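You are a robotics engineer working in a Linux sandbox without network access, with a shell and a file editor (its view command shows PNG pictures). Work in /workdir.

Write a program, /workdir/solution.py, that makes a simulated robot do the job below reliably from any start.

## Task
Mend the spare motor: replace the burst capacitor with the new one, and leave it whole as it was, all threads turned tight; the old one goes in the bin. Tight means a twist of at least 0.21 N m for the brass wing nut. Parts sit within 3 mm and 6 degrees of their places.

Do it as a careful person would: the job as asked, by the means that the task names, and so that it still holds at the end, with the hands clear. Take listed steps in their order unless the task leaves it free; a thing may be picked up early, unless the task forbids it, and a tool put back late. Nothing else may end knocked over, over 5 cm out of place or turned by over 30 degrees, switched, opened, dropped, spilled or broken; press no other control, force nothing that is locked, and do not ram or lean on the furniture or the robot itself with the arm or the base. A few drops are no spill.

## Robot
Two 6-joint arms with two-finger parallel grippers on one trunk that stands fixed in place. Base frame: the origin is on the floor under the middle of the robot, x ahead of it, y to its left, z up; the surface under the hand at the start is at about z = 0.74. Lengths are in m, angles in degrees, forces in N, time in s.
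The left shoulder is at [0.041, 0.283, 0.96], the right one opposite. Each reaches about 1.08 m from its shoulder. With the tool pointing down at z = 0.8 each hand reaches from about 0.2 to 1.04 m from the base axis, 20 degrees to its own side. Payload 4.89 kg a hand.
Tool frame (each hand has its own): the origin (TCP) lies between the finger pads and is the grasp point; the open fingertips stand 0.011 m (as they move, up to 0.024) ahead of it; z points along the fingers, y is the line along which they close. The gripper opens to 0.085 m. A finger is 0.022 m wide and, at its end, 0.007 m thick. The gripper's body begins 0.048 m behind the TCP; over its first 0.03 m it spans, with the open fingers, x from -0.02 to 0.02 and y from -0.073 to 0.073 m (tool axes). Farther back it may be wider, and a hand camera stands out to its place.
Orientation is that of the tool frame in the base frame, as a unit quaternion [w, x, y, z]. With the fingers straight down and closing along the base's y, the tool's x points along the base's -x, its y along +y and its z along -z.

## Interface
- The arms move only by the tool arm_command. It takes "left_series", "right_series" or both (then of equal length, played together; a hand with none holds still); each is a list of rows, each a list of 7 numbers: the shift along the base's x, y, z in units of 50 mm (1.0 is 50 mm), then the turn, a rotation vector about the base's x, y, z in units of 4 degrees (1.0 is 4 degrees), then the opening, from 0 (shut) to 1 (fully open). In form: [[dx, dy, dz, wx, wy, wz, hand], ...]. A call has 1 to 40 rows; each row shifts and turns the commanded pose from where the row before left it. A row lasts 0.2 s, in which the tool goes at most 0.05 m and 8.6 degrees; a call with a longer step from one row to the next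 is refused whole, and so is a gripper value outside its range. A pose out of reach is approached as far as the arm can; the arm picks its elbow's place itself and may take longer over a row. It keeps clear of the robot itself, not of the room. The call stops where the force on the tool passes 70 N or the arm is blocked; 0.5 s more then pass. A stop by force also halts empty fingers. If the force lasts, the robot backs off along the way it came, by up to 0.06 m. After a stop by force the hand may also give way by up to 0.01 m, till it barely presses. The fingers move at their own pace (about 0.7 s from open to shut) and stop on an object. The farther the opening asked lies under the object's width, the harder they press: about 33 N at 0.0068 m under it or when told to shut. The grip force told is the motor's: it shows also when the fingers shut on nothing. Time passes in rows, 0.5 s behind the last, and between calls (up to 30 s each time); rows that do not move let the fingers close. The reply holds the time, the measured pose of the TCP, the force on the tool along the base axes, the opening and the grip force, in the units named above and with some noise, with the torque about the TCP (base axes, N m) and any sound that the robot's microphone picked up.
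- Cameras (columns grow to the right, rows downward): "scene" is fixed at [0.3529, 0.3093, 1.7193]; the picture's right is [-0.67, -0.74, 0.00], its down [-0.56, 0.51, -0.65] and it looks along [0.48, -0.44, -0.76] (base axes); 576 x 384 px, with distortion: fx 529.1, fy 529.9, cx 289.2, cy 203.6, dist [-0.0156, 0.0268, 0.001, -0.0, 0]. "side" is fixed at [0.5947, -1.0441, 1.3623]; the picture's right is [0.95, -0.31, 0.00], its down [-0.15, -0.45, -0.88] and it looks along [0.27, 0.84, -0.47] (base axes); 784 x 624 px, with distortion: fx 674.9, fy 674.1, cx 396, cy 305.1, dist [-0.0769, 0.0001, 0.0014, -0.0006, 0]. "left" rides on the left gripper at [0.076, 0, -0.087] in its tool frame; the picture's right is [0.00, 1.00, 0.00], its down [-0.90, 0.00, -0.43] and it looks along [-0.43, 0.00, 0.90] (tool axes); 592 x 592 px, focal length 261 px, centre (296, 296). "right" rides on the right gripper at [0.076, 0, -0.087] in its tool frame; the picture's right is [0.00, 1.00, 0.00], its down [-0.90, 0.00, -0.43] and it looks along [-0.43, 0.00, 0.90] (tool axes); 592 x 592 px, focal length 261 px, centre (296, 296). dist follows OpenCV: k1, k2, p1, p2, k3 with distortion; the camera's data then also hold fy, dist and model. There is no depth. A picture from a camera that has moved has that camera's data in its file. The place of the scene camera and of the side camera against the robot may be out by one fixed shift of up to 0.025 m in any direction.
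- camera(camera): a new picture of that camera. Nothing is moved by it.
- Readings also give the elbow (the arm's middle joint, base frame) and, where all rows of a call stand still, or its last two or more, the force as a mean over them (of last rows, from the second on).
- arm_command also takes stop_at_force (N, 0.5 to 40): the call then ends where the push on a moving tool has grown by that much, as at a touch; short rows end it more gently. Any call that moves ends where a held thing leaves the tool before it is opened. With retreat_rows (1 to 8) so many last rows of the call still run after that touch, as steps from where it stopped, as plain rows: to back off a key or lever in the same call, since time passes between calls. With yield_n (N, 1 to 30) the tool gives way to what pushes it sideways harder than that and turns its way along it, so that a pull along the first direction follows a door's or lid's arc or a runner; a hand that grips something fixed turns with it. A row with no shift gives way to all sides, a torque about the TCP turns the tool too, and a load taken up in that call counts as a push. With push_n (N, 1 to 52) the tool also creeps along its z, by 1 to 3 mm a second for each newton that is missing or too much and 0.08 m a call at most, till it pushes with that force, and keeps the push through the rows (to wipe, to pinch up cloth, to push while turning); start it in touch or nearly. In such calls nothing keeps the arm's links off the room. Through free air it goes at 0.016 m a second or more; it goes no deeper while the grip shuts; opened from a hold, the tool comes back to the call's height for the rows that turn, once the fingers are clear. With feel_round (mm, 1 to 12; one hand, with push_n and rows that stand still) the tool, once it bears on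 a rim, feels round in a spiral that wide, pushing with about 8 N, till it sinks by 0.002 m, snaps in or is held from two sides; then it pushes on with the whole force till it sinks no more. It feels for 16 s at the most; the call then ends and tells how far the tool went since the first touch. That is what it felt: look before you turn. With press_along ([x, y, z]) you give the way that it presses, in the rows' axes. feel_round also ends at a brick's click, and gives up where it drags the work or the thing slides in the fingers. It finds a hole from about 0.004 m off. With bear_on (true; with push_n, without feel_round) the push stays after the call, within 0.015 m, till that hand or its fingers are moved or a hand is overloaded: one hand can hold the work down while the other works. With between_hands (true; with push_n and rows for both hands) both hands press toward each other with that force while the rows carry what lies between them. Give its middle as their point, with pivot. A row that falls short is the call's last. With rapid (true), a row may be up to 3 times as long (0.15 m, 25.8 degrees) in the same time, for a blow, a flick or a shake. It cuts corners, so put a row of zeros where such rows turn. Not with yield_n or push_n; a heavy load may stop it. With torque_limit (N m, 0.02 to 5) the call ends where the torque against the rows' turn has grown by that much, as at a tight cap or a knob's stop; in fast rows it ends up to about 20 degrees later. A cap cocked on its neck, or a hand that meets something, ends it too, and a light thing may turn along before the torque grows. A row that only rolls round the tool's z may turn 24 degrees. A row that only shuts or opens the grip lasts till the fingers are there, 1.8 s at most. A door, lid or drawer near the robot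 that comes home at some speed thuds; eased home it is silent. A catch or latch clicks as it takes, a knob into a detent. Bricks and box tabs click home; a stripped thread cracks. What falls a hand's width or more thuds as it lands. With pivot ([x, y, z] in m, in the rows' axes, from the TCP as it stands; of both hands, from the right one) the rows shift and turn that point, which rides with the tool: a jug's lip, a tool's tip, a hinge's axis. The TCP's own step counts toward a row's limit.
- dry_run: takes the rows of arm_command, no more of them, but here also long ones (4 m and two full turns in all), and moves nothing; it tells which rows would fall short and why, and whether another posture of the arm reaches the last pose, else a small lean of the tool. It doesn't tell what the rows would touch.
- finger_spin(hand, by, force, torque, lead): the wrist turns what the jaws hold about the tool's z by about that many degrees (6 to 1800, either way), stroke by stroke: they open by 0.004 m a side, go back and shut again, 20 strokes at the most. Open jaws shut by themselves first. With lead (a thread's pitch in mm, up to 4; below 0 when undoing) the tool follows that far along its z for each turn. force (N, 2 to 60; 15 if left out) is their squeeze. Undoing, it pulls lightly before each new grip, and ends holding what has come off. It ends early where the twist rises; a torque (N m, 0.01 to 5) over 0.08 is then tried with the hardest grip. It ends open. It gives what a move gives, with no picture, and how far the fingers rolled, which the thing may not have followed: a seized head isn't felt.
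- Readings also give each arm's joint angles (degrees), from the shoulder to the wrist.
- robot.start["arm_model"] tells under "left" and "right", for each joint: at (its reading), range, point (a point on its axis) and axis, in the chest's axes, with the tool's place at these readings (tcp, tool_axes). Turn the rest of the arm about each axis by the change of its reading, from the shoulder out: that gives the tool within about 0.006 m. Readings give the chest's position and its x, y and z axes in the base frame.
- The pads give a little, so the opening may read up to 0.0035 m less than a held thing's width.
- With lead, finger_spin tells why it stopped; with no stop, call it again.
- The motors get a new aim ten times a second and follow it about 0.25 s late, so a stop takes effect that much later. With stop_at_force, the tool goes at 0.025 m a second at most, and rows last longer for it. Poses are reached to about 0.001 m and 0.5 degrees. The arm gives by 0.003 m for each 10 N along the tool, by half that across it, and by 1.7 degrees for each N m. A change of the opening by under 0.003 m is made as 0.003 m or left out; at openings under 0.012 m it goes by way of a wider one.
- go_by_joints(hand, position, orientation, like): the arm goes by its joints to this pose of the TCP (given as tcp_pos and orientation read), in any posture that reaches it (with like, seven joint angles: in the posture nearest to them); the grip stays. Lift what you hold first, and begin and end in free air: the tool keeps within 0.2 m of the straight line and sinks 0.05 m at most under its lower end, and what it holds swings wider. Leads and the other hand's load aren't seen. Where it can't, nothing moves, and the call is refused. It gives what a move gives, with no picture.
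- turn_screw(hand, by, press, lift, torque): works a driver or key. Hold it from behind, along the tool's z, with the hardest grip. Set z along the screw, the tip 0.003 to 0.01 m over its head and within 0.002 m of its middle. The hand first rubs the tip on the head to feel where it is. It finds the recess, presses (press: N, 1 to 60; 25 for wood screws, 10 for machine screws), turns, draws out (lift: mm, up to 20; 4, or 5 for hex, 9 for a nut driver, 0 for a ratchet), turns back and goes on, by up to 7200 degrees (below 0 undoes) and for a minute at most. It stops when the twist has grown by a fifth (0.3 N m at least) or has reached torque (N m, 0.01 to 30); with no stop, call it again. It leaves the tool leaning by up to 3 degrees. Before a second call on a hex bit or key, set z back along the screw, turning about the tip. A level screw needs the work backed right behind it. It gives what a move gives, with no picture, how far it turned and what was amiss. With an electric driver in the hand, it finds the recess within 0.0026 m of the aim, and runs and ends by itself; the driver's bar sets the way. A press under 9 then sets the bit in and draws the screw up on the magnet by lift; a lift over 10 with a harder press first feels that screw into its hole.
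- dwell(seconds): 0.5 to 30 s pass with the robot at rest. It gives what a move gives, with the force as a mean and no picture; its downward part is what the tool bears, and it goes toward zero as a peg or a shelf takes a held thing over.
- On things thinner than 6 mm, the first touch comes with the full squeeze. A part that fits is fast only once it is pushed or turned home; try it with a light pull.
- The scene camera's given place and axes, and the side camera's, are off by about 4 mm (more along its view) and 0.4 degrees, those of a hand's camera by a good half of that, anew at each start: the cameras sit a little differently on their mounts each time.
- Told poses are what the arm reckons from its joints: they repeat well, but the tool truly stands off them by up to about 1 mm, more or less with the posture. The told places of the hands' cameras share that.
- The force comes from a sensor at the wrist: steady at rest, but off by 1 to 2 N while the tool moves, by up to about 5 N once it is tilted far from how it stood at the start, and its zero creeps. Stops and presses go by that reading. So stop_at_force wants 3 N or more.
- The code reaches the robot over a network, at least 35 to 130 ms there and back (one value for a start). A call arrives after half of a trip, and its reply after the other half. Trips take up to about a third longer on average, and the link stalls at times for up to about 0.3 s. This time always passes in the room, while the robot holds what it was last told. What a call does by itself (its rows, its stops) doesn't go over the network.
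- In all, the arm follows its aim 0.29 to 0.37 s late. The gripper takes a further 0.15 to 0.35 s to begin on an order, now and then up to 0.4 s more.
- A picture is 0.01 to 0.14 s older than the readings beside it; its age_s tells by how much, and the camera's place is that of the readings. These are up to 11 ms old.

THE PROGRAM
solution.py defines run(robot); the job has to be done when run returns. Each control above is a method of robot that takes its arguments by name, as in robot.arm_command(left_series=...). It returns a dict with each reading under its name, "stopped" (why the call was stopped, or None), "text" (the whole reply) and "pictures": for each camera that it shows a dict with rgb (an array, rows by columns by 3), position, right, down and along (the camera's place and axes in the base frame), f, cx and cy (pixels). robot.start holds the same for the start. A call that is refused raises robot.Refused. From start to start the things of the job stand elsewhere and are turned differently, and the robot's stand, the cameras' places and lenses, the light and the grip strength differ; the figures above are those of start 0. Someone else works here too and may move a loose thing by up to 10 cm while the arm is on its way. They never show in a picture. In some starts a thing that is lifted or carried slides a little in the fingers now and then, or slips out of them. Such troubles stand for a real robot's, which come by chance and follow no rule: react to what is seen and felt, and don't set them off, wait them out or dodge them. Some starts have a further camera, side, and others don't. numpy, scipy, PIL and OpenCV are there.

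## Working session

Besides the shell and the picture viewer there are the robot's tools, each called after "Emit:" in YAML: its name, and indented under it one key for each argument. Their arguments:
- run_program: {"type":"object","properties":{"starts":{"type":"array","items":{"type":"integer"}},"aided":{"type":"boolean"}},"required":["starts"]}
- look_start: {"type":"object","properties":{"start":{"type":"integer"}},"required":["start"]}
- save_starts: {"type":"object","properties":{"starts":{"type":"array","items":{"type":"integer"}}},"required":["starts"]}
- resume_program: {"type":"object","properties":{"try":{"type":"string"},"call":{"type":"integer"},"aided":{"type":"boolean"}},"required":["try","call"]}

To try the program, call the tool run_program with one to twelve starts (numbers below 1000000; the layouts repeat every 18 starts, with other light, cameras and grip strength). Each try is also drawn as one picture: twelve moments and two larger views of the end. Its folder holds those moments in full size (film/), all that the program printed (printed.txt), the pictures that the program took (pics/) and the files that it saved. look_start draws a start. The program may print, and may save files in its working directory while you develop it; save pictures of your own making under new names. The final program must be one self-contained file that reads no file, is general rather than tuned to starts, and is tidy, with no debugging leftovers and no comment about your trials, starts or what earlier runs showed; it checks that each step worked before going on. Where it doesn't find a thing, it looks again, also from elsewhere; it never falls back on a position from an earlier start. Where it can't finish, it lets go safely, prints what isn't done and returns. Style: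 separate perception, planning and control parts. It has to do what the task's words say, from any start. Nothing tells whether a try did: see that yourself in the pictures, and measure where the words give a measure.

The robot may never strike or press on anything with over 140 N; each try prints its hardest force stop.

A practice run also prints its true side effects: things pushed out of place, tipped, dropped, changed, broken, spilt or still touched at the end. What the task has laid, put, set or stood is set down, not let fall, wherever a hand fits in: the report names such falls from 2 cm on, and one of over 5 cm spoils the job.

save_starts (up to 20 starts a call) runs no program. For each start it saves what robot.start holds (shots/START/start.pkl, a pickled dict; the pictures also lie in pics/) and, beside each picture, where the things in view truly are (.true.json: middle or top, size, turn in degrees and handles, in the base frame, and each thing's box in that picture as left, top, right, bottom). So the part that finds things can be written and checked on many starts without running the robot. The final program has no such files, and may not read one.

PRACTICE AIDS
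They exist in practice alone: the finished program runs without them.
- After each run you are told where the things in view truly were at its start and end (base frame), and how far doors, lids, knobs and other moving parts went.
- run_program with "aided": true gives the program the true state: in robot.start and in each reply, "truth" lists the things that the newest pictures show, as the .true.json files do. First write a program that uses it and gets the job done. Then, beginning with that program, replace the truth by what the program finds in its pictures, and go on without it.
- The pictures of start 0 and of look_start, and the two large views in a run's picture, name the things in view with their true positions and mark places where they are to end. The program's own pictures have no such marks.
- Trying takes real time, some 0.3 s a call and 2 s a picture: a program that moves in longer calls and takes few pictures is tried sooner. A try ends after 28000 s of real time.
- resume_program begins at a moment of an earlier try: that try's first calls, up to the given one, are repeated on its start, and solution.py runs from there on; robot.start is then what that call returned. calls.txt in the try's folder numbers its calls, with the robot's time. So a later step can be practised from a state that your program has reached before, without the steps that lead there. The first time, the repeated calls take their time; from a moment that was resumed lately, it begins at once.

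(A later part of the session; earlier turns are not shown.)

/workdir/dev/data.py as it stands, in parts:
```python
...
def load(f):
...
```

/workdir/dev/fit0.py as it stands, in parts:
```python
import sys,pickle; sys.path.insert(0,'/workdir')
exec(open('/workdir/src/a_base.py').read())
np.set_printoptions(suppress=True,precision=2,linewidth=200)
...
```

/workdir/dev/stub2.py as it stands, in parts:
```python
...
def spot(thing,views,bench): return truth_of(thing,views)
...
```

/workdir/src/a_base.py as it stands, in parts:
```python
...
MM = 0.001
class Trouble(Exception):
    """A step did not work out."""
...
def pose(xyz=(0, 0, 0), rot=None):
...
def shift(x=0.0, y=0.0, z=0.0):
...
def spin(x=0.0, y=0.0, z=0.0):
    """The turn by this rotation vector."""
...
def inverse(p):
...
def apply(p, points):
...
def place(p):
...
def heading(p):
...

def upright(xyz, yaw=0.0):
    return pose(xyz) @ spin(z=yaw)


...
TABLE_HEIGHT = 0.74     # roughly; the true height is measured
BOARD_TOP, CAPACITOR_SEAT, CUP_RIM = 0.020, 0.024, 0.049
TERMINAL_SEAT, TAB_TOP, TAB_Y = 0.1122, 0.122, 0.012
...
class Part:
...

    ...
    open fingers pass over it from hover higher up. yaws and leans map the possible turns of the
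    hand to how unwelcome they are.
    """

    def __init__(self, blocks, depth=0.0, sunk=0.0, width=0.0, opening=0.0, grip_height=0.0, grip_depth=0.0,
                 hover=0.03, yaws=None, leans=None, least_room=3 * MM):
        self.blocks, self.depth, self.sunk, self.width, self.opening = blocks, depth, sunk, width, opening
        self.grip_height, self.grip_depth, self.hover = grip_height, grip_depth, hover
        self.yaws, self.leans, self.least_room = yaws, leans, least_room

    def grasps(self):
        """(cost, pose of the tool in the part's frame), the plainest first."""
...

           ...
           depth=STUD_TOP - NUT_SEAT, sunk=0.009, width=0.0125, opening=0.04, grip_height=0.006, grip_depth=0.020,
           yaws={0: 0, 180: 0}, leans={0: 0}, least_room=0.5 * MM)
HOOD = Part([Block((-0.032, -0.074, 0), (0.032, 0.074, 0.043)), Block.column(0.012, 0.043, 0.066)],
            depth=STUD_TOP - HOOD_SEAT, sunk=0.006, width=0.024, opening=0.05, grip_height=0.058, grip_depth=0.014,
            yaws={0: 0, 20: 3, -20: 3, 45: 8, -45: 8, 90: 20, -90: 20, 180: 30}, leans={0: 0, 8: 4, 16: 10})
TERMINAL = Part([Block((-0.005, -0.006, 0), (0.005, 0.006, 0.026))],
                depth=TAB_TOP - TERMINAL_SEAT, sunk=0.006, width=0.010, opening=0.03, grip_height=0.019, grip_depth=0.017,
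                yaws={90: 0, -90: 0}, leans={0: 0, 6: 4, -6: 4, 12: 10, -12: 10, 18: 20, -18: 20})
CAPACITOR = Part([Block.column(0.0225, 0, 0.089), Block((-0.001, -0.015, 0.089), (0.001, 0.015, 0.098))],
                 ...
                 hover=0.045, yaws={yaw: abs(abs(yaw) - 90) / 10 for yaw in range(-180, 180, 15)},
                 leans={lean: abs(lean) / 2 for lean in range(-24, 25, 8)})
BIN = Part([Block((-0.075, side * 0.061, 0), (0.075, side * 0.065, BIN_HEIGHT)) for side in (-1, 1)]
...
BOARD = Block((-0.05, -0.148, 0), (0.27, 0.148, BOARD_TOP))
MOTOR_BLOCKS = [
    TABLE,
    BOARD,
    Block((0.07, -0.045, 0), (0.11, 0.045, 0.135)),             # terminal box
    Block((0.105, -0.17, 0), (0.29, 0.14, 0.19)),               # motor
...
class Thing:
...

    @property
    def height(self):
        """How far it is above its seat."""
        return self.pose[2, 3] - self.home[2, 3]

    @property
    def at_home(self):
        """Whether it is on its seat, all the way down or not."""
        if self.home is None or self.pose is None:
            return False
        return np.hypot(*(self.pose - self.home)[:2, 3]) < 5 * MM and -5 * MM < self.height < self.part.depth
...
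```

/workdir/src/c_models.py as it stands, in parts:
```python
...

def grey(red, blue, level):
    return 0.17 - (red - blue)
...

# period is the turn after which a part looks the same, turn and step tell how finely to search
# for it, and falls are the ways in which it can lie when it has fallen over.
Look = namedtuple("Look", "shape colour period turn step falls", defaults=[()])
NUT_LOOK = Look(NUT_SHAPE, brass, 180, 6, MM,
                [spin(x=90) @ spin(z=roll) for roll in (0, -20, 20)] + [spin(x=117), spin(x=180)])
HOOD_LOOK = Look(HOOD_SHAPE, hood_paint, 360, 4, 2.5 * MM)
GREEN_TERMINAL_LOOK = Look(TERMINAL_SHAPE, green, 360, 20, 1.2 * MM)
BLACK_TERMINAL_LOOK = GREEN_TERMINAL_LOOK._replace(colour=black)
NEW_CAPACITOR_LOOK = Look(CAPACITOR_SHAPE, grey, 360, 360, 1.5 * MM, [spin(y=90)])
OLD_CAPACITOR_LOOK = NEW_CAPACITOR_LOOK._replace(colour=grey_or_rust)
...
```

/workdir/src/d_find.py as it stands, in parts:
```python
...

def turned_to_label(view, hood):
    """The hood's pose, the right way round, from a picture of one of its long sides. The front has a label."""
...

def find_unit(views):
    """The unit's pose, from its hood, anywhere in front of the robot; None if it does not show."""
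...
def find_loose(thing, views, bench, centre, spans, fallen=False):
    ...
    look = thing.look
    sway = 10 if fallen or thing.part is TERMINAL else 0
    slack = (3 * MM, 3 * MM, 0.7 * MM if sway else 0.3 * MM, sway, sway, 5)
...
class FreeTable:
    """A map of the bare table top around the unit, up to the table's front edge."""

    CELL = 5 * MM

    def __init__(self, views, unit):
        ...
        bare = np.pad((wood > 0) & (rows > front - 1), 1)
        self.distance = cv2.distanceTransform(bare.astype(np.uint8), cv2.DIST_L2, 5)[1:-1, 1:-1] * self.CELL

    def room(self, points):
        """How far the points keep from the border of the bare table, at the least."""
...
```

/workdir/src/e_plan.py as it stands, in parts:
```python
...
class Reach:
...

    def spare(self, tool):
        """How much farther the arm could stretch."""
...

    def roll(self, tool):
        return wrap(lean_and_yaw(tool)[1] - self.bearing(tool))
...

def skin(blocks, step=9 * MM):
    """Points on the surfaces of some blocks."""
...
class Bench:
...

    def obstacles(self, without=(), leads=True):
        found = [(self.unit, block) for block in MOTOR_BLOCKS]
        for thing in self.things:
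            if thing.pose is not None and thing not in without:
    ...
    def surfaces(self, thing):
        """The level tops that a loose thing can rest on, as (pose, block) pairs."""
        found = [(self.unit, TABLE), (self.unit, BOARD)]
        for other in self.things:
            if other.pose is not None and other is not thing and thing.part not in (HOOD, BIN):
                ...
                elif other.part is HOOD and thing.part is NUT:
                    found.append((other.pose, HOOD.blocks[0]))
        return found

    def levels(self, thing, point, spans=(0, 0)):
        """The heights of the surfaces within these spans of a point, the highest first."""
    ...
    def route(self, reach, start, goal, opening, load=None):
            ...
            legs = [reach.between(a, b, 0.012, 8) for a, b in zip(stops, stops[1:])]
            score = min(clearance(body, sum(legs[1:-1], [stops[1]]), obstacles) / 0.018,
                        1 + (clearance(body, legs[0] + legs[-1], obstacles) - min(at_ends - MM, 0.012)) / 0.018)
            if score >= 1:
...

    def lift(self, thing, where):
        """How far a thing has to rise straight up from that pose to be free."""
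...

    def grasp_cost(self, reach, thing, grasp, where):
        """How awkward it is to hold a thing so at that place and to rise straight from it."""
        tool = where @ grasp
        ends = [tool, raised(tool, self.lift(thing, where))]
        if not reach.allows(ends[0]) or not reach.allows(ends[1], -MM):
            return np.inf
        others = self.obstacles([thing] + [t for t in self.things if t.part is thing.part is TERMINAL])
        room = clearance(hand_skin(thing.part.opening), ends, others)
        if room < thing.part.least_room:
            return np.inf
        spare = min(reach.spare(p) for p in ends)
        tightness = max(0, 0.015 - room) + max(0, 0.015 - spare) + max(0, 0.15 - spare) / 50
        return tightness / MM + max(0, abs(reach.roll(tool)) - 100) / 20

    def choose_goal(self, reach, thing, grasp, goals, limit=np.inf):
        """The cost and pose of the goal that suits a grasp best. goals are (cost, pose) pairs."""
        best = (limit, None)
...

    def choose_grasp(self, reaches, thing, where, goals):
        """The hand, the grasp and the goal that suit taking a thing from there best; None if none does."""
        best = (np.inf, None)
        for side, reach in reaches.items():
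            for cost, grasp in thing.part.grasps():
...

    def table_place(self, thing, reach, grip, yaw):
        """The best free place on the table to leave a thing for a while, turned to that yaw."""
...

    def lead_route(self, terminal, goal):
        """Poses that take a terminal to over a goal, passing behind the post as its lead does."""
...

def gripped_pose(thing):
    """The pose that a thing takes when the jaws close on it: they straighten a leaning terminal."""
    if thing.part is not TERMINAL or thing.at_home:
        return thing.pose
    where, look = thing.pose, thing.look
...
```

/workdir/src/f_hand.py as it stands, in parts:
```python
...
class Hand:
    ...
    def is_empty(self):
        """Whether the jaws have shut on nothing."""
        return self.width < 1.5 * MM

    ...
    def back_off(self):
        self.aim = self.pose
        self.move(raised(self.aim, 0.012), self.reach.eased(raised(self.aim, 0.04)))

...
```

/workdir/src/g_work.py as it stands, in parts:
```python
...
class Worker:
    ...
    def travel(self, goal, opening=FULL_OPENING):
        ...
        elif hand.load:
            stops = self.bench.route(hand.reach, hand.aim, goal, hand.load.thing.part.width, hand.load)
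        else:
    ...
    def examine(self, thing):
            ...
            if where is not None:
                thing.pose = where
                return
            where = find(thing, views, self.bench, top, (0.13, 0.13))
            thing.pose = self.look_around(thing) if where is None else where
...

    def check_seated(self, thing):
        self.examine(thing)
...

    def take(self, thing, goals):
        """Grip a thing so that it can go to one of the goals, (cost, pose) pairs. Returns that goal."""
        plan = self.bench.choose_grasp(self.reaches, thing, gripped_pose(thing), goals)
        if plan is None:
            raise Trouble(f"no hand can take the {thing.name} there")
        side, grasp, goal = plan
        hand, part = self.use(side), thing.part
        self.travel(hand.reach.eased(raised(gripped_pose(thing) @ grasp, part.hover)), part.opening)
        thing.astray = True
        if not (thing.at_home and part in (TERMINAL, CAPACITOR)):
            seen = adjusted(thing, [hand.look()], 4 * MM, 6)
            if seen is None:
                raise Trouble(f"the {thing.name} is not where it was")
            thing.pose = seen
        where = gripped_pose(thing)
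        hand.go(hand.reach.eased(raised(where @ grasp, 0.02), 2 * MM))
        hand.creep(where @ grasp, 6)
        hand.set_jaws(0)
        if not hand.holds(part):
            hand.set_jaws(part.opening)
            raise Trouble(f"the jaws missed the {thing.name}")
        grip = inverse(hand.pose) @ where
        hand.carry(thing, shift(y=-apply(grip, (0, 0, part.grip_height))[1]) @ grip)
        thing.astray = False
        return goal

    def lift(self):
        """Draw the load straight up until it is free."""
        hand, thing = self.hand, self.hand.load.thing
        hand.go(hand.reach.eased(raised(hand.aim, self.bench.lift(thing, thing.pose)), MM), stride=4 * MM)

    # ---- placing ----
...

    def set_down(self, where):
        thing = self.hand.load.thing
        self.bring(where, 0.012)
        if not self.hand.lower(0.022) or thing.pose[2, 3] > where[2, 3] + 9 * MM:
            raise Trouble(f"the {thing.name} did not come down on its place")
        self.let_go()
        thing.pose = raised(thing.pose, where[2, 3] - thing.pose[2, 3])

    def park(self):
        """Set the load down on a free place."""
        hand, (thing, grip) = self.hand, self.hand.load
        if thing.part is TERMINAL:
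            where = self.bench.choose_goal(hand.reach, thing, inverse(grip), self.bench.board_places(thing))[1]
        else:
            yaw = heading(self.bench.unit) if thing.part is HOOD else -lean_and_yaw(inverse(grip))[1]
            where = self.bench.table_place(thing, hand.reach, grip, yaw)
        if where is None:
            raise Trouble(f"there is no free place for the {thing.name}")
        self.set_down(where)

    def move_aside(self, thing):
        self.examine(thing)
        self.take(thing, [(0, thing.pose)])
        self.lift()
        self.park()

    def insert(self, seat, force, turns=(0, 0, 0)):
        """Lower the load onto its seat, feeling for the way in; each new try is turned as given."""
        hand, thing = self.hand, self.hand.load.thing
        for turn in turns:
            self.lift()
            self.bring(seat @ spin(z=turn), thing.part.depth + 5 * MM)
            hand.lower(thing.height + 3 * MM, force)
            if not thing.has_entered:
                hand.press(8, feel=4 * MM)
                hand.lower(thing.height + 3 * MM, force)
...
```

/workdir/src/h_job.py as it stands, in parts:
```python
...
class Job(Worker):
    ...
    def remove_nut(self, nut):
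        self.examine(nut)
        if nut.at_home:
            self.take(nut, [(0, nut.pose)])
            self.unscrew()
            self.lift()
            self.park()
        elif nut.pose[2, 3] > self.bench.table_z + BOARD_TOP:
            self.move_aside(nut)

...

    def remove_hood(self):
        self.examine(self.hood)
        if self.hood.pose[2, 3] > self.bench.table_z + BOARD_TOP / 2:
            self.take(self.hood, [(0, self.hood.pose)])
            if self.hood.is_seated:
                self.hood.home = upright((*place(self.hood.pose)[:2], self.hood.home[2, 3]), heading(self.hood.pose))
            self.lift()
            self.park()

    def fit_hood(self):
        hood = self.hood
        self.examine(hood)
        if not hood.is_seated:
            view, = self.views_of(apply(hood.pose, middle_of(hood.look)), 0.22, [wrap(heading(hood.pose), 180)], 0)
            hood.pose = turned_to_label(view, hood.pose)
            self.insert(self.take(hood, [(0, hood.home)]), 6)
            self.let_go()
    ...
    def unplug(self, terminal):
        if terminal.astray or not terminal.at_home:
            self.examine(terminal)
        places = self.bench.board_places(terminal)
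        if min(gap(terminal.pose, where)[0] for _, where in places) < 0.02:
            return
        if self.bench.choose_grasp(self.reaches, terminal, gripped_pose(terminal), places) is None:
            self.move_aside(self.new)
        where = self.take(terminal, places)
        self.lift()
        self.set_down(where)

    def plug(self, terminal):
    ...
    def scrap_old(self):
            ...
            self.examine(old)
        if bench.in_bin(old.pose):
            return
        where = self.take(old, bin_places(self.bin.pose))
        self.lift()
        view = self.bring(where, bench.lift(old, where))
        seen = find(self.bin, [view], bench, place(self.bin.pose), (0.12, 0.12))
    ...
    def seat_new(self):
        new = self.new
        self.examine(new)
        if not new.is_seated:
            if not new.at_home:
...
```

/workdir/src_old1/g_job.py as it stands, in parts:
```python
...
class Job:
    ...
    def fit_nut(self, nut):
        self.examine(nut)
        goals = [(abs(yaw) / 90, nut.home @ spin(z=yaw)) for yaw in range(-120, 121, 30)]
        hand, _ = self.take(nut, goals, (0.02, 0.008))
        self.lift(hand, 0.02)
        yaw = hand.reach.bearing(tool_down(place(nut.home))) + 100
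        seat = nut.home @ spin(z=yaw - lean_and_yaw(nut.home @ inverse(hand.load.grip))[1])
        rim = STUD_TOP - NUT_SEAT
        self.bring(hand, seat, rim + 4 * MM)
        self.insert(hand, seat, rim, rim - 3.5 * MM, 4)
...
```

View /workdir/v/a.png

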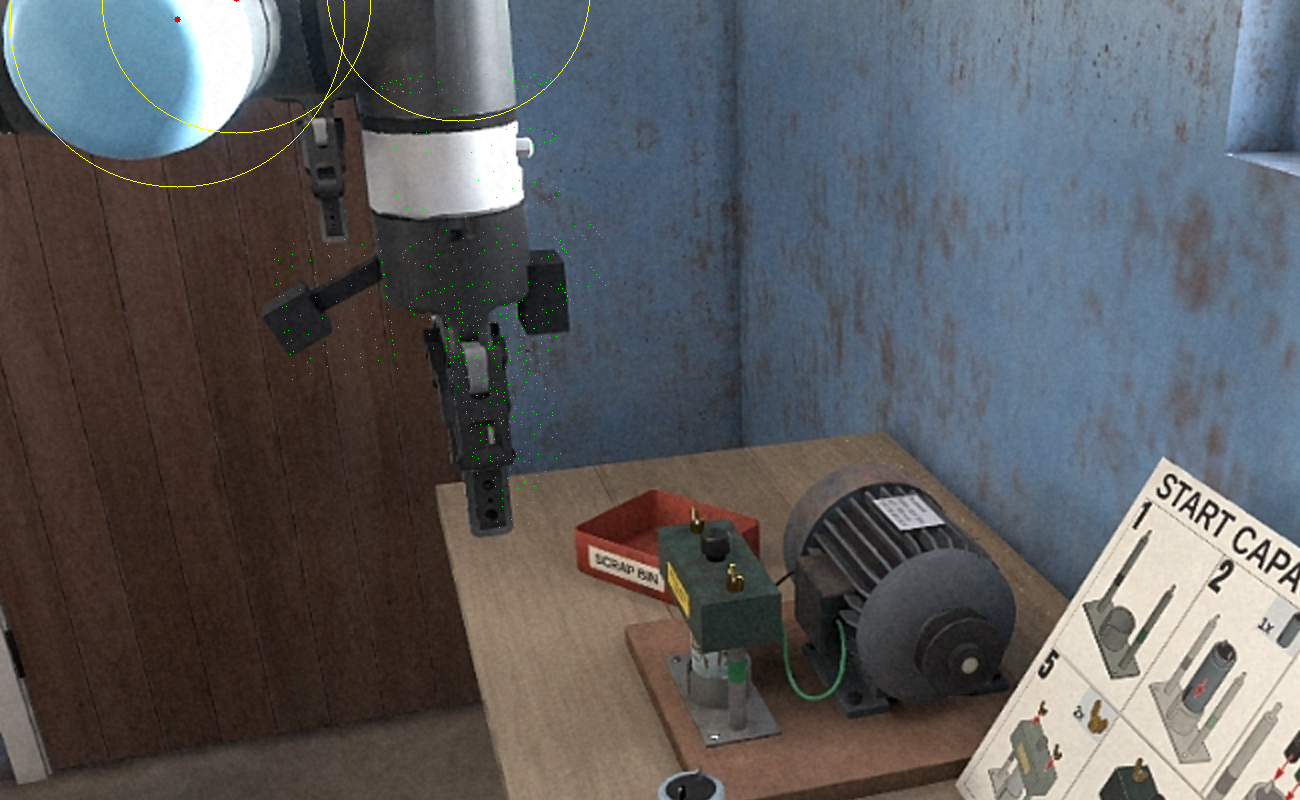

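```bash
cd /workdir; python - <<'E'
def edit(p,*pairs):
    s=open(p).read()
    for a,b in pairs:
        assert s.count(a)==1,(p,a,s.count(a))
        s=s.replace(a,b)
    open(p,'w').write(s)
def cut(p,a,b,new):
    s=open(p).read(); i=s.index(a); j=s.index(b,i); open(p,'w').write(s[:i]+new+s[j:])

edit('src/a_base.py',
('''def upright(xyz, yaw=0.0):''','''def tipping_axis(p):
    """The axis, in a pose's own frame, about which it is tipped from upright."""
    axis = np.cross(p[2, :3], (0, 0, 1))
    return axis / (np.linalg.norm(axis) + 1e-12)


def upright(xyz, yaw=0.0):'''),
('''BOARD_TOP, CAPACITOR_SEAT, CUP_RIM = 0.020, 0.024, 0.049''','''BOARD_TOP, PLATE_TOP, CAPACITOR_SEAT, CUP_RIM = 0.020, 0.023, 0.024, 0.049'''),
('''    hand to how unwelcome they are.
''','''    hand to how unwelcome they are. However it lies, it can be pinched at the points in pinches,
    best by that much of the pads (bite), and it settles upright from a tilt of up to steady.
'''),
('''hover=0.03, yaws=None, leans=None, least_room=3 * MM):''','''hover=0.03, yaws=None, leans=None, least_room=3 * MM, pinches=(), bite=0.0, steady=0):'''),
('''        self.yaws, self.leans, self.least_room = yaws, leans, least_room
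''','''        self.yaws, self.leans, self.least_room = yaws, leans, least_room
        self.pinches, self.bite, self.steady = pinches, bite, steady
'''),
('''leans={0: 0}, least_room=0.5 * MM)''','''leans={0: 0}, least_room=0.5 * MM,
           pinches=[(0, 0, 0.0145)], bite=0.004, steady=30)'''),
('''HOOD = Part([Block((-0.032, -0.074, 0), (0.032, 0.074, 0.043)), Block.column(0.012, 0.043, 0.066)],''',
'''HOOD = Part([Block((-0.032, -0.074, 0.034), (0.032, 0.074, 0.043)), Block.column(0.012, 0.043, 0.066),
             *(Block((side * 0.027, -0.074, 0), (side * 0.032, 0.074, 0.043)) for side in (-1, 1)),
             *(Block((-0.032, side * 0.069, 0), (0.032, side * 0.074, 0.043)) for side in (-1, 1))],'''),
('''leans={0: 0, 8: 4, 16: 10})''','''leans={0: 0, 8: 4, 16: 10},
            pinches=[(0, 0, 0.059), (0, -0.0725, 0.01), (0, 0.0725, 0.01)], bite=0.008, steady=20)'''),
('''18: 20, -18: 20})''','''18: 20, -18: 20},
                pinches=[(0, 0, 0.018), (0, 0, 0.023)], bite=0.004, steady=10)'''),
('''range(-24, 25, 8)})''','''range(-24, 25, 8)}, pinches=[(0, 0, 0.065)], bite=0.011, steady=10)'''),
('''MOTOR_BLOCKS = [
    TABLE,
    BOARD,
''','''PLATE = Block((-0.032, -0.074, 0), (0.032, 0.074, PLATE_TOP))
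GROUND = [TABLE, BOARD, PLATE]
MOTOR_BLOCKS = [
'''),
('''    @property
    def has_entered(self):''','''    @property
    def has_fallen(self):
        return tilt(self.pose) > 65

    @property
    def has_entered(self):'''),
('''        if self.home is None or self.pose is None:
            return False''','''        if self.home is None or self.pose is None or self.has_fallen:
            return False'''))

edit('src/c_models.py',
('''for roll in (0, -20, 20)] + [spin(x=117), spin(x=180)])''','''for roll in (0, -20, 20)] + [spin(x=117)])'''),
('''HOOD_LOOK = Look(HOOD_SHAPE, hood_paint, 360, 4, 2.5 * MM)''','''HOOD_LOOK = Look(HOOD_SHAPE, hood_paint, 360, 4, 2.5 * MM, [spin(y=angle) for angle in (-133, -90, 90, 133)] + [spin(x=-90), spin(x=90)])'''))

edit('src/d_find.py',
('''    sway = 10 if fallen or thing.part is TERMINAL else 0''','''    sway = 10 if fallen or thing.astray or thing.part is TERMINAL else 0'''),
('''    """A map of the bare table top around the unit, up to the table's front edge."""''','''    """A map of the bare table top around the unit, up to the table's front edge.

    back is the foot of whatever stands behind it on the right.
    """'''),
('''[1:-1, 1:-1] * self.CELL
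''','''[1:-1, 1:-1] * self.CELL
        self.back = self.corner @ shift(x=np.median((rows * (self.distance > 0))[:, 20:76].max(0)) * self.CELL, y=0.1)
'''))

p='src/e_plan.py'
cut(p,'    def spare(self, tool):','    def roll(self, tool):','''    def wrist_joints(self, tool):
        """The places of the wrist's three housings, from the forearm to the hand."""
        left = spin(z=self.bearing(tool))[:3, 1]
        outward = np.cross(tool[:3, 2], left)
        last = place(tool) - self.tool_length * tool[:3, 2]
        middle = last - self.wrist_length * outward / np.linalg.norm(outward)
        return np.array([middle - self.sideways * left, middle, last])

    def spare(self, tool):
        """How much farther the arm could stretch."""
        return self.span - np.linalg.norm(self.wrist_joints(tool)[0] - self.shoulder)

    def wrist_room(self, poses, obstacles):
        """How clear the wrist keeps of the obstacles; 1 is clear enough."""
        return clearance(np.vstack([self.wrist_joints(tool) for tool in poses]), [np.eye(4)], obstacles) / 0.06

''')
edit(p,('''def skin(blocks, step=9 * MM):''','''def backed_off(tool, distance):
    """A tool's pose, drawn straight up, or back along the fingers if they lean far."""
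    return raised(tool, distance) if tilt(tool) > 150 else tool @ shift(z=-distance)


def skin(blocks, step=9 * MM):'''),
('''    def obstacles(self, without=(), leads=True):
        found = [(self.unit, block) for block in MOTOR_BLOCKS]
''','''    @property
    def ground(self):
        return [(self.unit, block) for block in GROUND]

    def obstacles(self, without=(), leads=True, ground=True):
        found = self.ground * ground + [(self.unit, block) for block in MOTOR_BLOCKS]
        if self.free_table:
            found.append((self.free_table.back @ spin(y=34), Block((0, -0.15, 0), (0.02, 0.34, 0.33))))
'''),
('''        found = [(self.unit, TABLE), (self.unit, BOARD)]
''','''        found = self.ground
'''),
('''                    found.append((other.pose, HOOD.blocks[0]))
''','''                    found.append((other.pose, HOOD.blocks[0]))
                elif other.part is CAPACITOR and thing.part is TERMINAL and other.at_home:
                    found.append((other.pose, CAPACITOR.blocks[0]))
'''),
('''            score = min(clearance(body, sum(legs[1:-1], [stops[1]]), obstacles) / 0.018,
''','''            across = sum(legs[1:-1], [stops[1]])
            score = min(clearance(body, across, obstacles) / 0.018, reach.wrist_room(across[::3], obstacles),
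'''))
cut(p,'    def grasp_cost(self','    def choose_goal(self','''    def grasp_cost(self, reach, thing, grasp, where):
        """How awkward it is to hold a thing so at that place, and to come and go."""
        tool, part = where @ grasp, thing.part
        ends = [tool, raised(tool, self.lift(thing, where))]
        if not reach.allows(ends[0]) or not reach.allows(ends[1], -MM):
            return np.inf
        body, way = hand_skin(part.opening), ends + [backed_off(tool, 0.02), backed_off(tool, 0.04)] * (tilt(tool) <= 150)
        others = self.obstacles([thing] + [t for t in self.things if t.part is part is TERMINAL], ground=False)
        room, headroom = clearance(body, way, others), clearance(body, [tool], self.ground)
        if room < part.least_room or headroom < 0.5 * MM or reach.wrist_room(way, others + self.ground) < 1:
            return np.inf
        spare = min(reach.spare(p) for p in ends)
        tightness = max(0, 0.015 - room) + max(0, 0.003 - headroom) + max(0, 0.015 - spare) + max(0, 0.15 - spare) / 50
        return tightness / MM + max(0, abs(reach.roll(tool)) - 100) / 20

''')
cut(p,'    def table_place(self','    def lead_route(self','''    def choose_pinch(self, reaches, thing):
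        """The hand and the grasp that get a thing best from how it lies to a free place; None if none does."""
        options = [(cost + min([np.inf] + [extra for extra, _ in releases(thing, grasp)]), grasp)
                   for cost, grasp in pinches(thing)]
        plans = []
        for cost, grasp in sorted(options, key=lambda option: option[0]):
            if np.isinf(cost) or len(plans) >= 40:
                break
            plans += [(cost + extra, side, grasp) for side, reach in reaches.items()
                      for extra in [self.grasp_cost(reach, thing, grasp, thing.pose)] if extra < np.inf]
        best = (np.inf, None)
        for cost, side, grasp in sorted(plans, key=lambda plan: plan[0])[:12]:
            release = min(extra for extra, _ in releases(thing, grasp))
            extra, where = self.free_place(reaches[side], thing, grasp, best[0] - cost + release)
            if where is not None:
                best = (cost - release + extra, (side, grasp))
        return best[1]

    def free_place(self, reach, thing, grasp, limit=np.inf):
        """The cost and pose of the best place to leave a thing for a while, held with that grasp."""
        best = (limit, None)
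        for cost, turn in releases(thing, grasp):
            if thing.part is TERMINAL:
                goals = [(cost + extra, standing(thing.look, spot, turn)) for extra, spot in self.board_places(thing)]
                best = min(best, self.choose_goal(reach, thing, grasp, goals, best[0]), key=lambda option: option[0])
                continue
            for yaw in (0, 45, -45, 90, -90, 135, -135):
                turned = spin(z=yaw - lean_and_yaw(turn @ grasp)[1]) @ turn
                best = self.table_place(reach, thing, grasp, turned, cost + abs(yaw) / 15, best)
        return best

    def table_place(self, reach, thing, grasp, turn, base_cost, best):
        """The cost and pose of the best place on the table for a thing turned so, if it beats the best so far."""
        outline, body = skin(thing.part.blocks), hand_skin(thing.part.opening)
        others = self.obstacles([thing], ground=False) + self.ground[1:]
        spots = apply(self.unit, grid((0.15, 0.36, 0), 0.012) + (-0.05, -0.06, 0))
        ways = np.linalg.norm(spots - place(thing.home), axis=1)
        for k in np.argsort(ways):
            cost = base_cost + 60 * ways[k]
            if cost >= best[0]:
                break
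            if self.free_table.room(spots[k:k + 1]) < 0.02:
                continue
            where = resting(thing.look, turn, spots[k])
            tool, border = where @ grasp, self.free_table.room(apply(where, outline))
            way = [tool, raised(tool, 0.05), backed_off(tool, 0.04)]
            cost += 2 * max(0, 0.04 - border) / MM
            if border < 0.012 or cost >= best[0] or not reach.allows(way[1], 0.02):
                continue
            room = clearance(outline, [where], others + [(self.unit, TERMINAL_ROOM)])
            cost += max(0, 0.045 - room) / MM
            if room > 0.012 and cost < best[0] and reach.wrist_room(way, others + self.ground) >= 1:
                hand_room = clearance(body, way, others)
                cost += max(0, 0.035 - hand_room) / MM
                if hand_room > 0.012 and cost < best[0]:
                    best = (cost, where)
        return best

    def board_places(self, terminal):
        """Where a terminal can stand on the board beside its post, turned as its lead wants."""
        return [(cost, self.unit @ shift(x, terminal.side * 0.13, BOARD_TOP) @ spin(z=-15 * terminal.side))
                for cost, x in ((0, 0.015), (3, 0.0), (8, -0.01), (20, -0.025))]

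''')
edit(p,('''def gripped_pose(thing):''','''def pinches(thing):
    """(cost, pose of the tool in the part's frame) for the ways to pinch a thing as it lies, with the jaws level."""
    part, angle = thing.part, tilt(thing.pose)
    axes = [tipping_axis(thing.pose)] if angle > 20 else np.eye(3)[:2]
    body, own = hand_skin(part.opening), [(np.eye(4), block) for block in part.blocks]
    for point, axis, flip, lean in itertools.product(part.pinches, axes, (90, -90), range(-70, 71, 10)):
        aim = shift(*point) @ spin(*axis * (lean - angle)) @ spin(z=np.degrees(np.arctan2(axis[1], axis[0])) + flip)
        for inset, aside in itertools.product(np.array((1.5, 3, 5, 8, 12)) * MM, np.array((0, 4, -4, 7)) * MM * np.sign(lean * flip + 0.5)):
            grasp = aim @ FINGERS_DOWN @ shift(aside, 0, inset - finger_tip(0.6 * part.opening))
            if inset < 2 * part.bite and clearance(body, [grasp], own) > 2 * MM:
                yield 12 * max(0, 1 - min(inset, 0.011 - abs(aside)) / part.bite) + max(0, abs(lean) - 30) / 4, grasp


def releases(thing, grasp):
    """(cost, attitude) for the ways to let go of a thing: nearly upright if the hand can lean that far, else on its side."""
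    angle, options = tilt(thing.pose), []
    for goal in [*range(0, thing.part.steady + 1, 5), 90, angle]:
        turn = spin(*tipping_axis(thing.pose) * goal)
        tool = resting(thing.look, turn, (0, 0, 0)) @ grasp
        lean = 180 - tilt(tool)
        if goal <= angle and lean < 72 and apply(tool, hand_skin(thing.part.opening))[:, 2].min() > 0.5 * MM:
            options.append((goal / 3 + 30 * (goal > 65) + 20 * (65 < goal == angle) + max(0, lean - 40) / 4, turn))
    return options


def standing(look, spot, turn):
    """The pose of a part that is tipped by that turn from standing on a spot."""
    return resting(look, pose(rot=spot[:3, :3]) @ turn, place(spot))


def gripped_pose(thing):'''),
('''    if thing.part is not TERMINAL or thing.at_home:
        return thing.pose''','''    if thing.part is not TERMINAL or thing.at_home or thing.has_fallen:
        return thing.pose'''))
E
grep -n "table_place\|MOTOR_BLOCKS\|move_aside\|\.holds(" src/*.py
```

```text
src/a_base.py:176:MOTOR_BLOCKS = [
src/e_plan.py:144:        found = self.ground * ground + [(self.unit, block) for block in MOTOR_BLOCKS]
src/e_plan.py:301:                best = self.table_place(reach, thing, grasp, turned, cost + abs(yaw) / 15, best)
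src/e_plan.py:304:    def table_place(self, reach, thing, grasp, turn, base_cost, best):
src/g_work.py:117:        if not hand.holds(part):
src/g_work.py:167:            where = self.bench.table_place(thing, hand.reach, grip, yaw)
src/g_work.py:172:    def move_aside(self, thing):
src/h_job.py:83:        if not hand.holds(NUT):
src/h_job.py:143:            self.move_aside(nut)
src/h_job.py:154:            if has_slid(grip, hand.load) or not hand.holds(NUT):
src/h_job.py:204:            self.move_aside(self.new)
```

```bash
cd /workdir; cat > dev/ed.py <<'E'
def edit(p,*pairs):
    p='/workdir/src/'+p; s=open(p).read()
    for a,b in pairs:
        assert s.count(a)==1,(p,a,s.count(a))
        s=s.replace(a,b)
    open(p,'w').write(s)
def cut(p,a,b,new):
    p='/workdir/src/'+p; s=open(p).read(); i=s.index(a); j=s.index(b,i) if b else len(s); open(p,'w').write(s[:i]+new+s[j:])
E
python - <<'E'
exec(open('/workdir/dev/ed.py').read())
edit('e_plan.py',
('''        for inset, aside in itertools.product(np.array((1.5, 3, 5, 8, 12)) * MM, np.array((0, 4, -4, 7)) * MM * np.sign(lean * flip + 0.5)):''',
'''        for inset, aside in np.array(list(itertools.product((1.5, 3, 5, 8, 12), (0, 4, -4, 7, -7)))) * MM:'''),
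('''                best = self.table_place(reach, thing, grasp, turned, cost + abs(yaw) / 15, best)''',
'''                awry = abs(yaw) + (thing.part is HOOD) * abs(wrap(heading(turned) - heading(thing.home)))
                best = self.table_place(reach, thing, grasp, turned, cost + awry / 15, best)'''))
edit('f_hand.py',
('''return self.width < 1.5 * MM''','''return self.width < MM'''),
('''self.move(raised(self.aim, 0.012), self.reach.eased(raised(self.aim, 0.04)))''','''self.move(backed_off(self.aim, 0.012), self.reach.eased(backed_off(self.aim, 0.04)))'''))
edit('g_work.py',
('''goal, hand.load.thing.part.width, hand.load)''','''goal, hand.width, hand.load)'''),
('''                thing.pose = where
                return
''','''                thing.pose = where
                return self.tell_sides_apart(thing)
'''),
('''    def check_seated(self, thing):''','''    def tell_sides_apart(self, thing):
        """If a loose thing has its mark on a side, look at that side to learn which way round it is."""
        mark = thing.look.mark
        if mark is None or thing.at_home:
            return
        x, y, z = thing.pose[:3, :3] @ mark.normal
        if abs(z) < 0.4:
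            yaw = wrap(np.degrees(np.arctan2(y, x)), 180)
            view, = self.views_of(apply(thing.pose, middle_of(thing.look)), 0.22, [yaw], -6)
            thing.pose = turned_to_mark(thing.look, view, thing.pose)

    def check_seated(self, thing):'''))
cut('g_work.py','    def take(self','    def lift(self','''    def take(self, thing, goals):
        """Grip a thing so that it can go to one of the goals, (cost, pose) pairs. Returns that goal."""
        plan = self.bench.choose_grasp(self.reaches, thing, goals)
        if plan is None:
            raise Trouble(f"no hand can take the {thing.name} there")
        side, grasp, goal = plan
        self.grip(thing, side, grasp, lambda hand: hand.holds(thing.part))
        return goal

    def grip(self, thing, side, grasp, has_it):
        """Close a hand on a thing, after a last look from just above it."""
        hand, part = self.use(side), thing.part
        self.travel(hand.reach.eased(backed_off(gripped_pose(thing) @ grasp, part.hover)), part.opening)
        thing.astray = True
        if not (thing.at_home and part in (TERMINAL, CAPACITOR)):
            seen = adjusted(thing, [hand.look()], 4 * MM, 6)
            if seen is None:
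                raise Trouble(f"the {thing.name} is not where it was")
            thing.pose = seen
        where = gripped_pose(thing)
        hand.go(hand.reach.eased(backed_off(where @ grasp, 0.02), 2 * MM))
        hand.creep(where @ grasp, 6)
        hand.set_jaws(0)
        if not has_it(hand):
            hand.set_jaws(part.opening)
            raise Trouble(f"the jaws missed the {thing.name}")
        grip = inverse(hand.pose) @ where
        hand.carry(thing, shift(y=-(grip @ grasp)[1, 3]) @ grip)
        thing.astray = False

''')
cut('g_work.py','    def set_down(self','    def insert(self','''    def set_down(self, where):
        thing = self.hand.load.thing
        self.bring(where, 0.015)
        if not self.hand.lower(0.032):
            raise Trouble(f"the {thing.name} did not come down on its place")
        self.let_go()
        thing.pose, thing.astray = raised(thing.pose, where[2, 3] - thing.pose[2, 3]), tilt(where) > 1

    def park(self):
        """Set the load down on a free place, as nearly upright as the hand can turn it."""
        thing, grip = self.hand.load
        where = self.bench.free_place(self.hand.reach, thing, inverse(grip))[1]
        if where is None:
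            raise Trouble(f"there is no free place for the {thing.name}")
        self.set_down(where)

    def move_aside(self, thing):
        """Take a thing as it lies, and park it."""
        plan = self.bench.choose_pinch(self.reaches, thing)
        if plan is None:
            raise Trouble(f"no hand can get at the {thing.name}")
        self.grip(thing, *plan, lambda hand: not hand.is_empty)
        self.lift()
        self.park()

    def make_ready(self, thing, goals):
        """Examine a thing, and see to it that it stands where a hand can take it to one of the goals."""
        for _ in range(5):
            self.examine(thing)
            if thing.at_home or not thing.has_fallen and self.bench.choose_grasp(self.reaches, thing, goals):
                return
            self.move_aside(thing)
        raise Trouble(f"the {thing.name} does not stay upright")

''')
edit('e_plan.py',
('''    def choose_grasp(self, reaches, thing, where, goals):
        """The hand, the grasp and the goal that suit taking a thing from there best; None if none does."""
        best = (np.inf, None)
''','''    def choose_grasp(self, reaches, thing, goals):
        """The hand, the grasp and the goal that suit taking an upright thing best; None if none does."""
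        where, best = gripped_pose(thing), (np.inf, None)
'''))
edit('c_models.py',
('''# period is the turn after which a part looks the same, turn and step tell how finely to search
# for it, and falls are the ways in which it can lie when it has fallen over.
Look = namedtuple("Look", "shape colour period turn step falls", defaults=[()])
''','''# A mark is a coloured patch that tells one side of a part from the opposite one.
Mark = namedtuple("Mark", "points normal colour")
HOOD_LABEL = Mark(grid((0, 0.03, 0.006), 0.006) + (-0.032, 0, 0.018), (-1, 0, 0), yellow)
CAPACITOR_LID = Mark(grid((0.01, 0.01, 0), 0.005) + (0, 0, 0.088), (0, 0, 1), dark)

# period is the turn after which a part looks the same, turn and step tell how finely to search
# for it, and falls are the ways in which it can lie when it has fallen over.
Look = namedtuple("Look", "shape colour period turn step falls mark", defaults=[(), None])
'''),
('''2.5 * MM, [spin(y=angle) for angle in (-133, -90, 90, 133)] + [spin(x=-90), spin(x=90)])''','''2.5 * MM,
                 [spin(y=angle) for angle in (-133, -90, 90, 133)] + [spin(x=-90), spin(x=90)], HOOD_LABEL)'''),
('''[spin(y=90)])''','''[spin(y=90)], CAPACITOR_LID)'''),
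('''def grey(red''','''def dark(red, blue, level):
    return (4.5 - level) / 4


def grey(red'''))
cut('d_find.py','def turned_to_label','def find_unit','''def turned_to_mark(look, view, where):
    """A part's pose, turned about to where its mark shows, from a picture of that side or the opposite one."""
    pivot = shift(*apply(where, middle_of(look)))
    near, far = sorted((where, pivot @ spin(z=180) @ inverse(pivot) @ where),
                       key=lambda option: -apply(inverse(option), view.eye) @ look.mark.normal)
    return near if view.likeness(view.project(apply(near, look.mark.points)), look.mark.colour).mean() > 0.5 else far


''')
edit('h_job.py',
('''        self.examine(nut)
        if nut.has_entered:
            self.take(nut, [(0, nut.pose)])
        else:
            self.take(nut, [(abs(yaw) / 90, nut.home @ spin(z=yaw)) for yaw in range(-120, 121, 30)])
''','''        goals = [(abs(yaw) / 90, nut.home @ spin(z=yaw)) for yaw in range(-120, 121, 30)]
        self.make_ready(nut, goals)
        if nut.has_entered:
            self.take(nut, [(0, nut.pose)])
        else:
            self.take(nut, goals)
'''),
('''        elif nut.pose[2, 3] > self.bench.table_z + BOARD_TOP:
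''','''        elif not self.bench.is_on_table(nut):
'''),
('''        self.examine(hood)
        if not hood.is_seated:
            view, = self.views_of(apply(hood.pose, middle_of(hood.look)), 0.22, [wrap(heading(hood.pose), 180)], 0)
            hood.pose = turned_to_label(view, hood.pose)
''','''        self.make_ready(hood, [(0, hood.home)])
        if not hood.is_seated:
'''),
('''        if terminal.astray or not terminal.at_home:
            self.examine(terminal)
        places = self.bench.board_places(terminal)
        if min(gap(terminal.pose, where)[0] for _, where in places) < 0.02:
            return
        if self.bench.choose_grasp(self.reaches, terminal, gripped_pose(terminal), places) is None:
            self.move_aside(self.new)
''','''        places = self.bench.board_places(terminal)
        if terminal.astray or not terminal.at_home:
            self.make_ready(terminal, places)
        if min(gap(terminal.pose, where)[0] for _, where in places) < 0.02:
            return
        if self.bench.choose_grasp(self.reaches, terminal, places) is None:
            self.examine(self.new)
            self.move_aside(self.new)
'''),
('''        if terminal.astray or not terminal.at_home:
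            self.examine(terminal)
        self.insert(''','''        if terminal.astray or not terminal.at_home:
            self.make_ready(terminal, [(0, terminal.home)])
        self.insert('''),
('''        if bench.in_bin(old.pose):
            return
        where = self.take(''','''        if bench.in_bin(old.pose):
            return
        if not old.at_home:
            self.make_ready(old, bin_places(self.bin.pose))
        where = self.take('''),
('''        self.examine(new)
        if not new.is_seated:''','''        self.make_ready(new, [(0, new.home)])
        if not new.is_seated:'''))
cut('h_job.py','    def remove_hood(self','    def fit_hood(self','''    def remove_hood(self):
        hood = self.hood
        self.examine(hood)
        if hood.at_home:
            self.take(hood, [(0, hood.pose)])
            if hood.is_seated:
                hood.home = upright((*place(hood.pose)[:2], hood.home[2, 3]), heading(hood.pose))
            self.lift()
            self.park()
        elif not self.bench.is_on_table(hood):
            self.move_aside(hood)

''')
edit('e_plan.py',('''    def lift(self, thing, where):''','''    def is_on_table(self, thing):
        """Whether a thing rests on the table, out of the way of the work on the unit."""
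        outline = apply(thing.pose, thing.look.shape.corners)
        near = clearance(outline, [np.eye(4)], [(self.unit, block) for block in (BOARD, TERMINAL_ROOM)])
        return outline[:, 2].min() < self.table_z + 3 * MM and near > 0.01

    def lift(self, thing, where):'''))
E
cat > dev/t23.py <<'E'
exec(open('/workdir/dev/data.py').read())
def state(run,step):
    d=pickle.load(open(f'/workdir/runs/{run}/state{step:02d}.pk','rb')); j=Job.__new__(Job); j.nuts={}; j.terminals={}; j.set_up(d['unit'])
    ft=j.bench.free_table=FreeTable.__new__(FreeTable); ft.__dict__.update(d['free'])
    if not hasattr(ft,'back'): ft.back=ft.corner@shift(0.49,0.1)
    for t in j.bench.things: t.pose,t.home,t.astray=d['things'][t.name]
    s=pickle.load(open(f'/workdir/shots/{int(run.split("start")[1])%18}/start.pkl','rb')); j.reaches={k:Reach(s,k) for k in ('left','right')}
    return j
def desc(t):
    l,y=lean_and_yaw(t); return f"lean {np.linalg.norm(l):.0f} yaw {y:.0f}"
def trial(j,thing,turn,xy,level=0):
    B=j.bench; old=thing.pose; thing.pose=resting(thing.look,turn,apply(B.unit,(*xy,level))); t0=time.time()
    plan=B.choose_pinch(j.reaches,thing); t1=time.time()-t0
    if plan is None: print(thing.name,round(tilt(turn)),round(heading(turn)),xy,'NONE',f'{t1:.1f}s')
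    else:
        side,g=plan; c,w=B.free_place(j.reaches[side],thing,g)
        print(thing.name,round(tilt(turn)),round(heading(turn)),xy,side,'pick',desc(thing.pose@g),np.round(place(inverse(g))*1000),'-> tilt',round(tilt(w)),np.round(apply(inverse(B.unit),place(w))[:2]*1000),desc(w@g),f'c={c:.0f} {t1:.1f}s')
    thing.pose=old
if __name__=='__main__':
    j=state('020_start15',11)
    for yaw in (0,130):
        for turn in (spin(x=90),spin(x=117),spin(x=90)@spin(z=20)): trial(j,j.nuts['right'],spin(z=yaw)@turn,(-0.11,-0.08))
    for yaw in (0,50,160):
        for turn in (spin(y=-133),spin(y=90),spin(x=90)): trial(j,j.hood,spin(z=yaw)@turn,(-0.05,-0.28))
    j=state('020_start15',8)
    for yaw in (0,100,200): trial(j,j.new,spin(z=yaw)@spin(y=90),(-0.12,-0.15))
    j=state('020_start15',5)
    for xy,yaw,lv in (((-0.025,-0.091),54,0.02),((-0.002,-0.043),7,0.023)): trial(j,j.terminals['right'],spin(z=yaw)@spin(y=-90),xy,lv)
    for xy,yaw,lv in (((-0.022,0.107),-52,0.02),((-0.019,0.04),-28,0.023)): trial(j,j.terminals['left'],spin(z=yaw)@spin(y=-90),xy,lv)
E
python dev/t23.py
```

```text
Traceback (most recent call last):
  File "/workdir/dev/t23.py", line 22, in <module>
    for turn in (spin(x=90),spin(x=117),spin(x=90)@spin(z=20)): trial(j,j.nuts['right'],spin(z=yaw)@turn,(-0.11,-0.08))
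                                                                ~~~~~^^^^^^^^^^^^^^^^^^^^^^^^^^^^^^^^^^^^^^^^^^^^^^^^^^
  File "/workdir/dev/t23.py", line 13, in trial
    plan=B.choose_pinch(j.reaches,thing); t1=time.time()-t0
  File "/workdir/src/e_plan.py", line 288, in choose_pinch
    for extra in [self.grasp_cost(reach, thing, grasp, thing.pose)] if extra < np.inf]
                  ~~~~~~~~~~~~~~~^^^^^^^^^^^^^^^^^^^^^^^^^^^^^^^^^
  File "/workdir/src/e_plan.py", line 248, in grasp_cost
    body, way = hand_skin(part.opening), ends + [backed_off(tool, 0.02), backed_off(tool, 0.04)] * (tilt(tool) <= 150)
                                                ~~~~~~~~~~~~~~~~~~~~~~~~~~~~~~~~~~~~~~~~~~~~~~~~~^~~~~~~~~~~~~~~~~~~~~
TypeError: can't multiply sequence by non-int of type 'numpy.bool'
```

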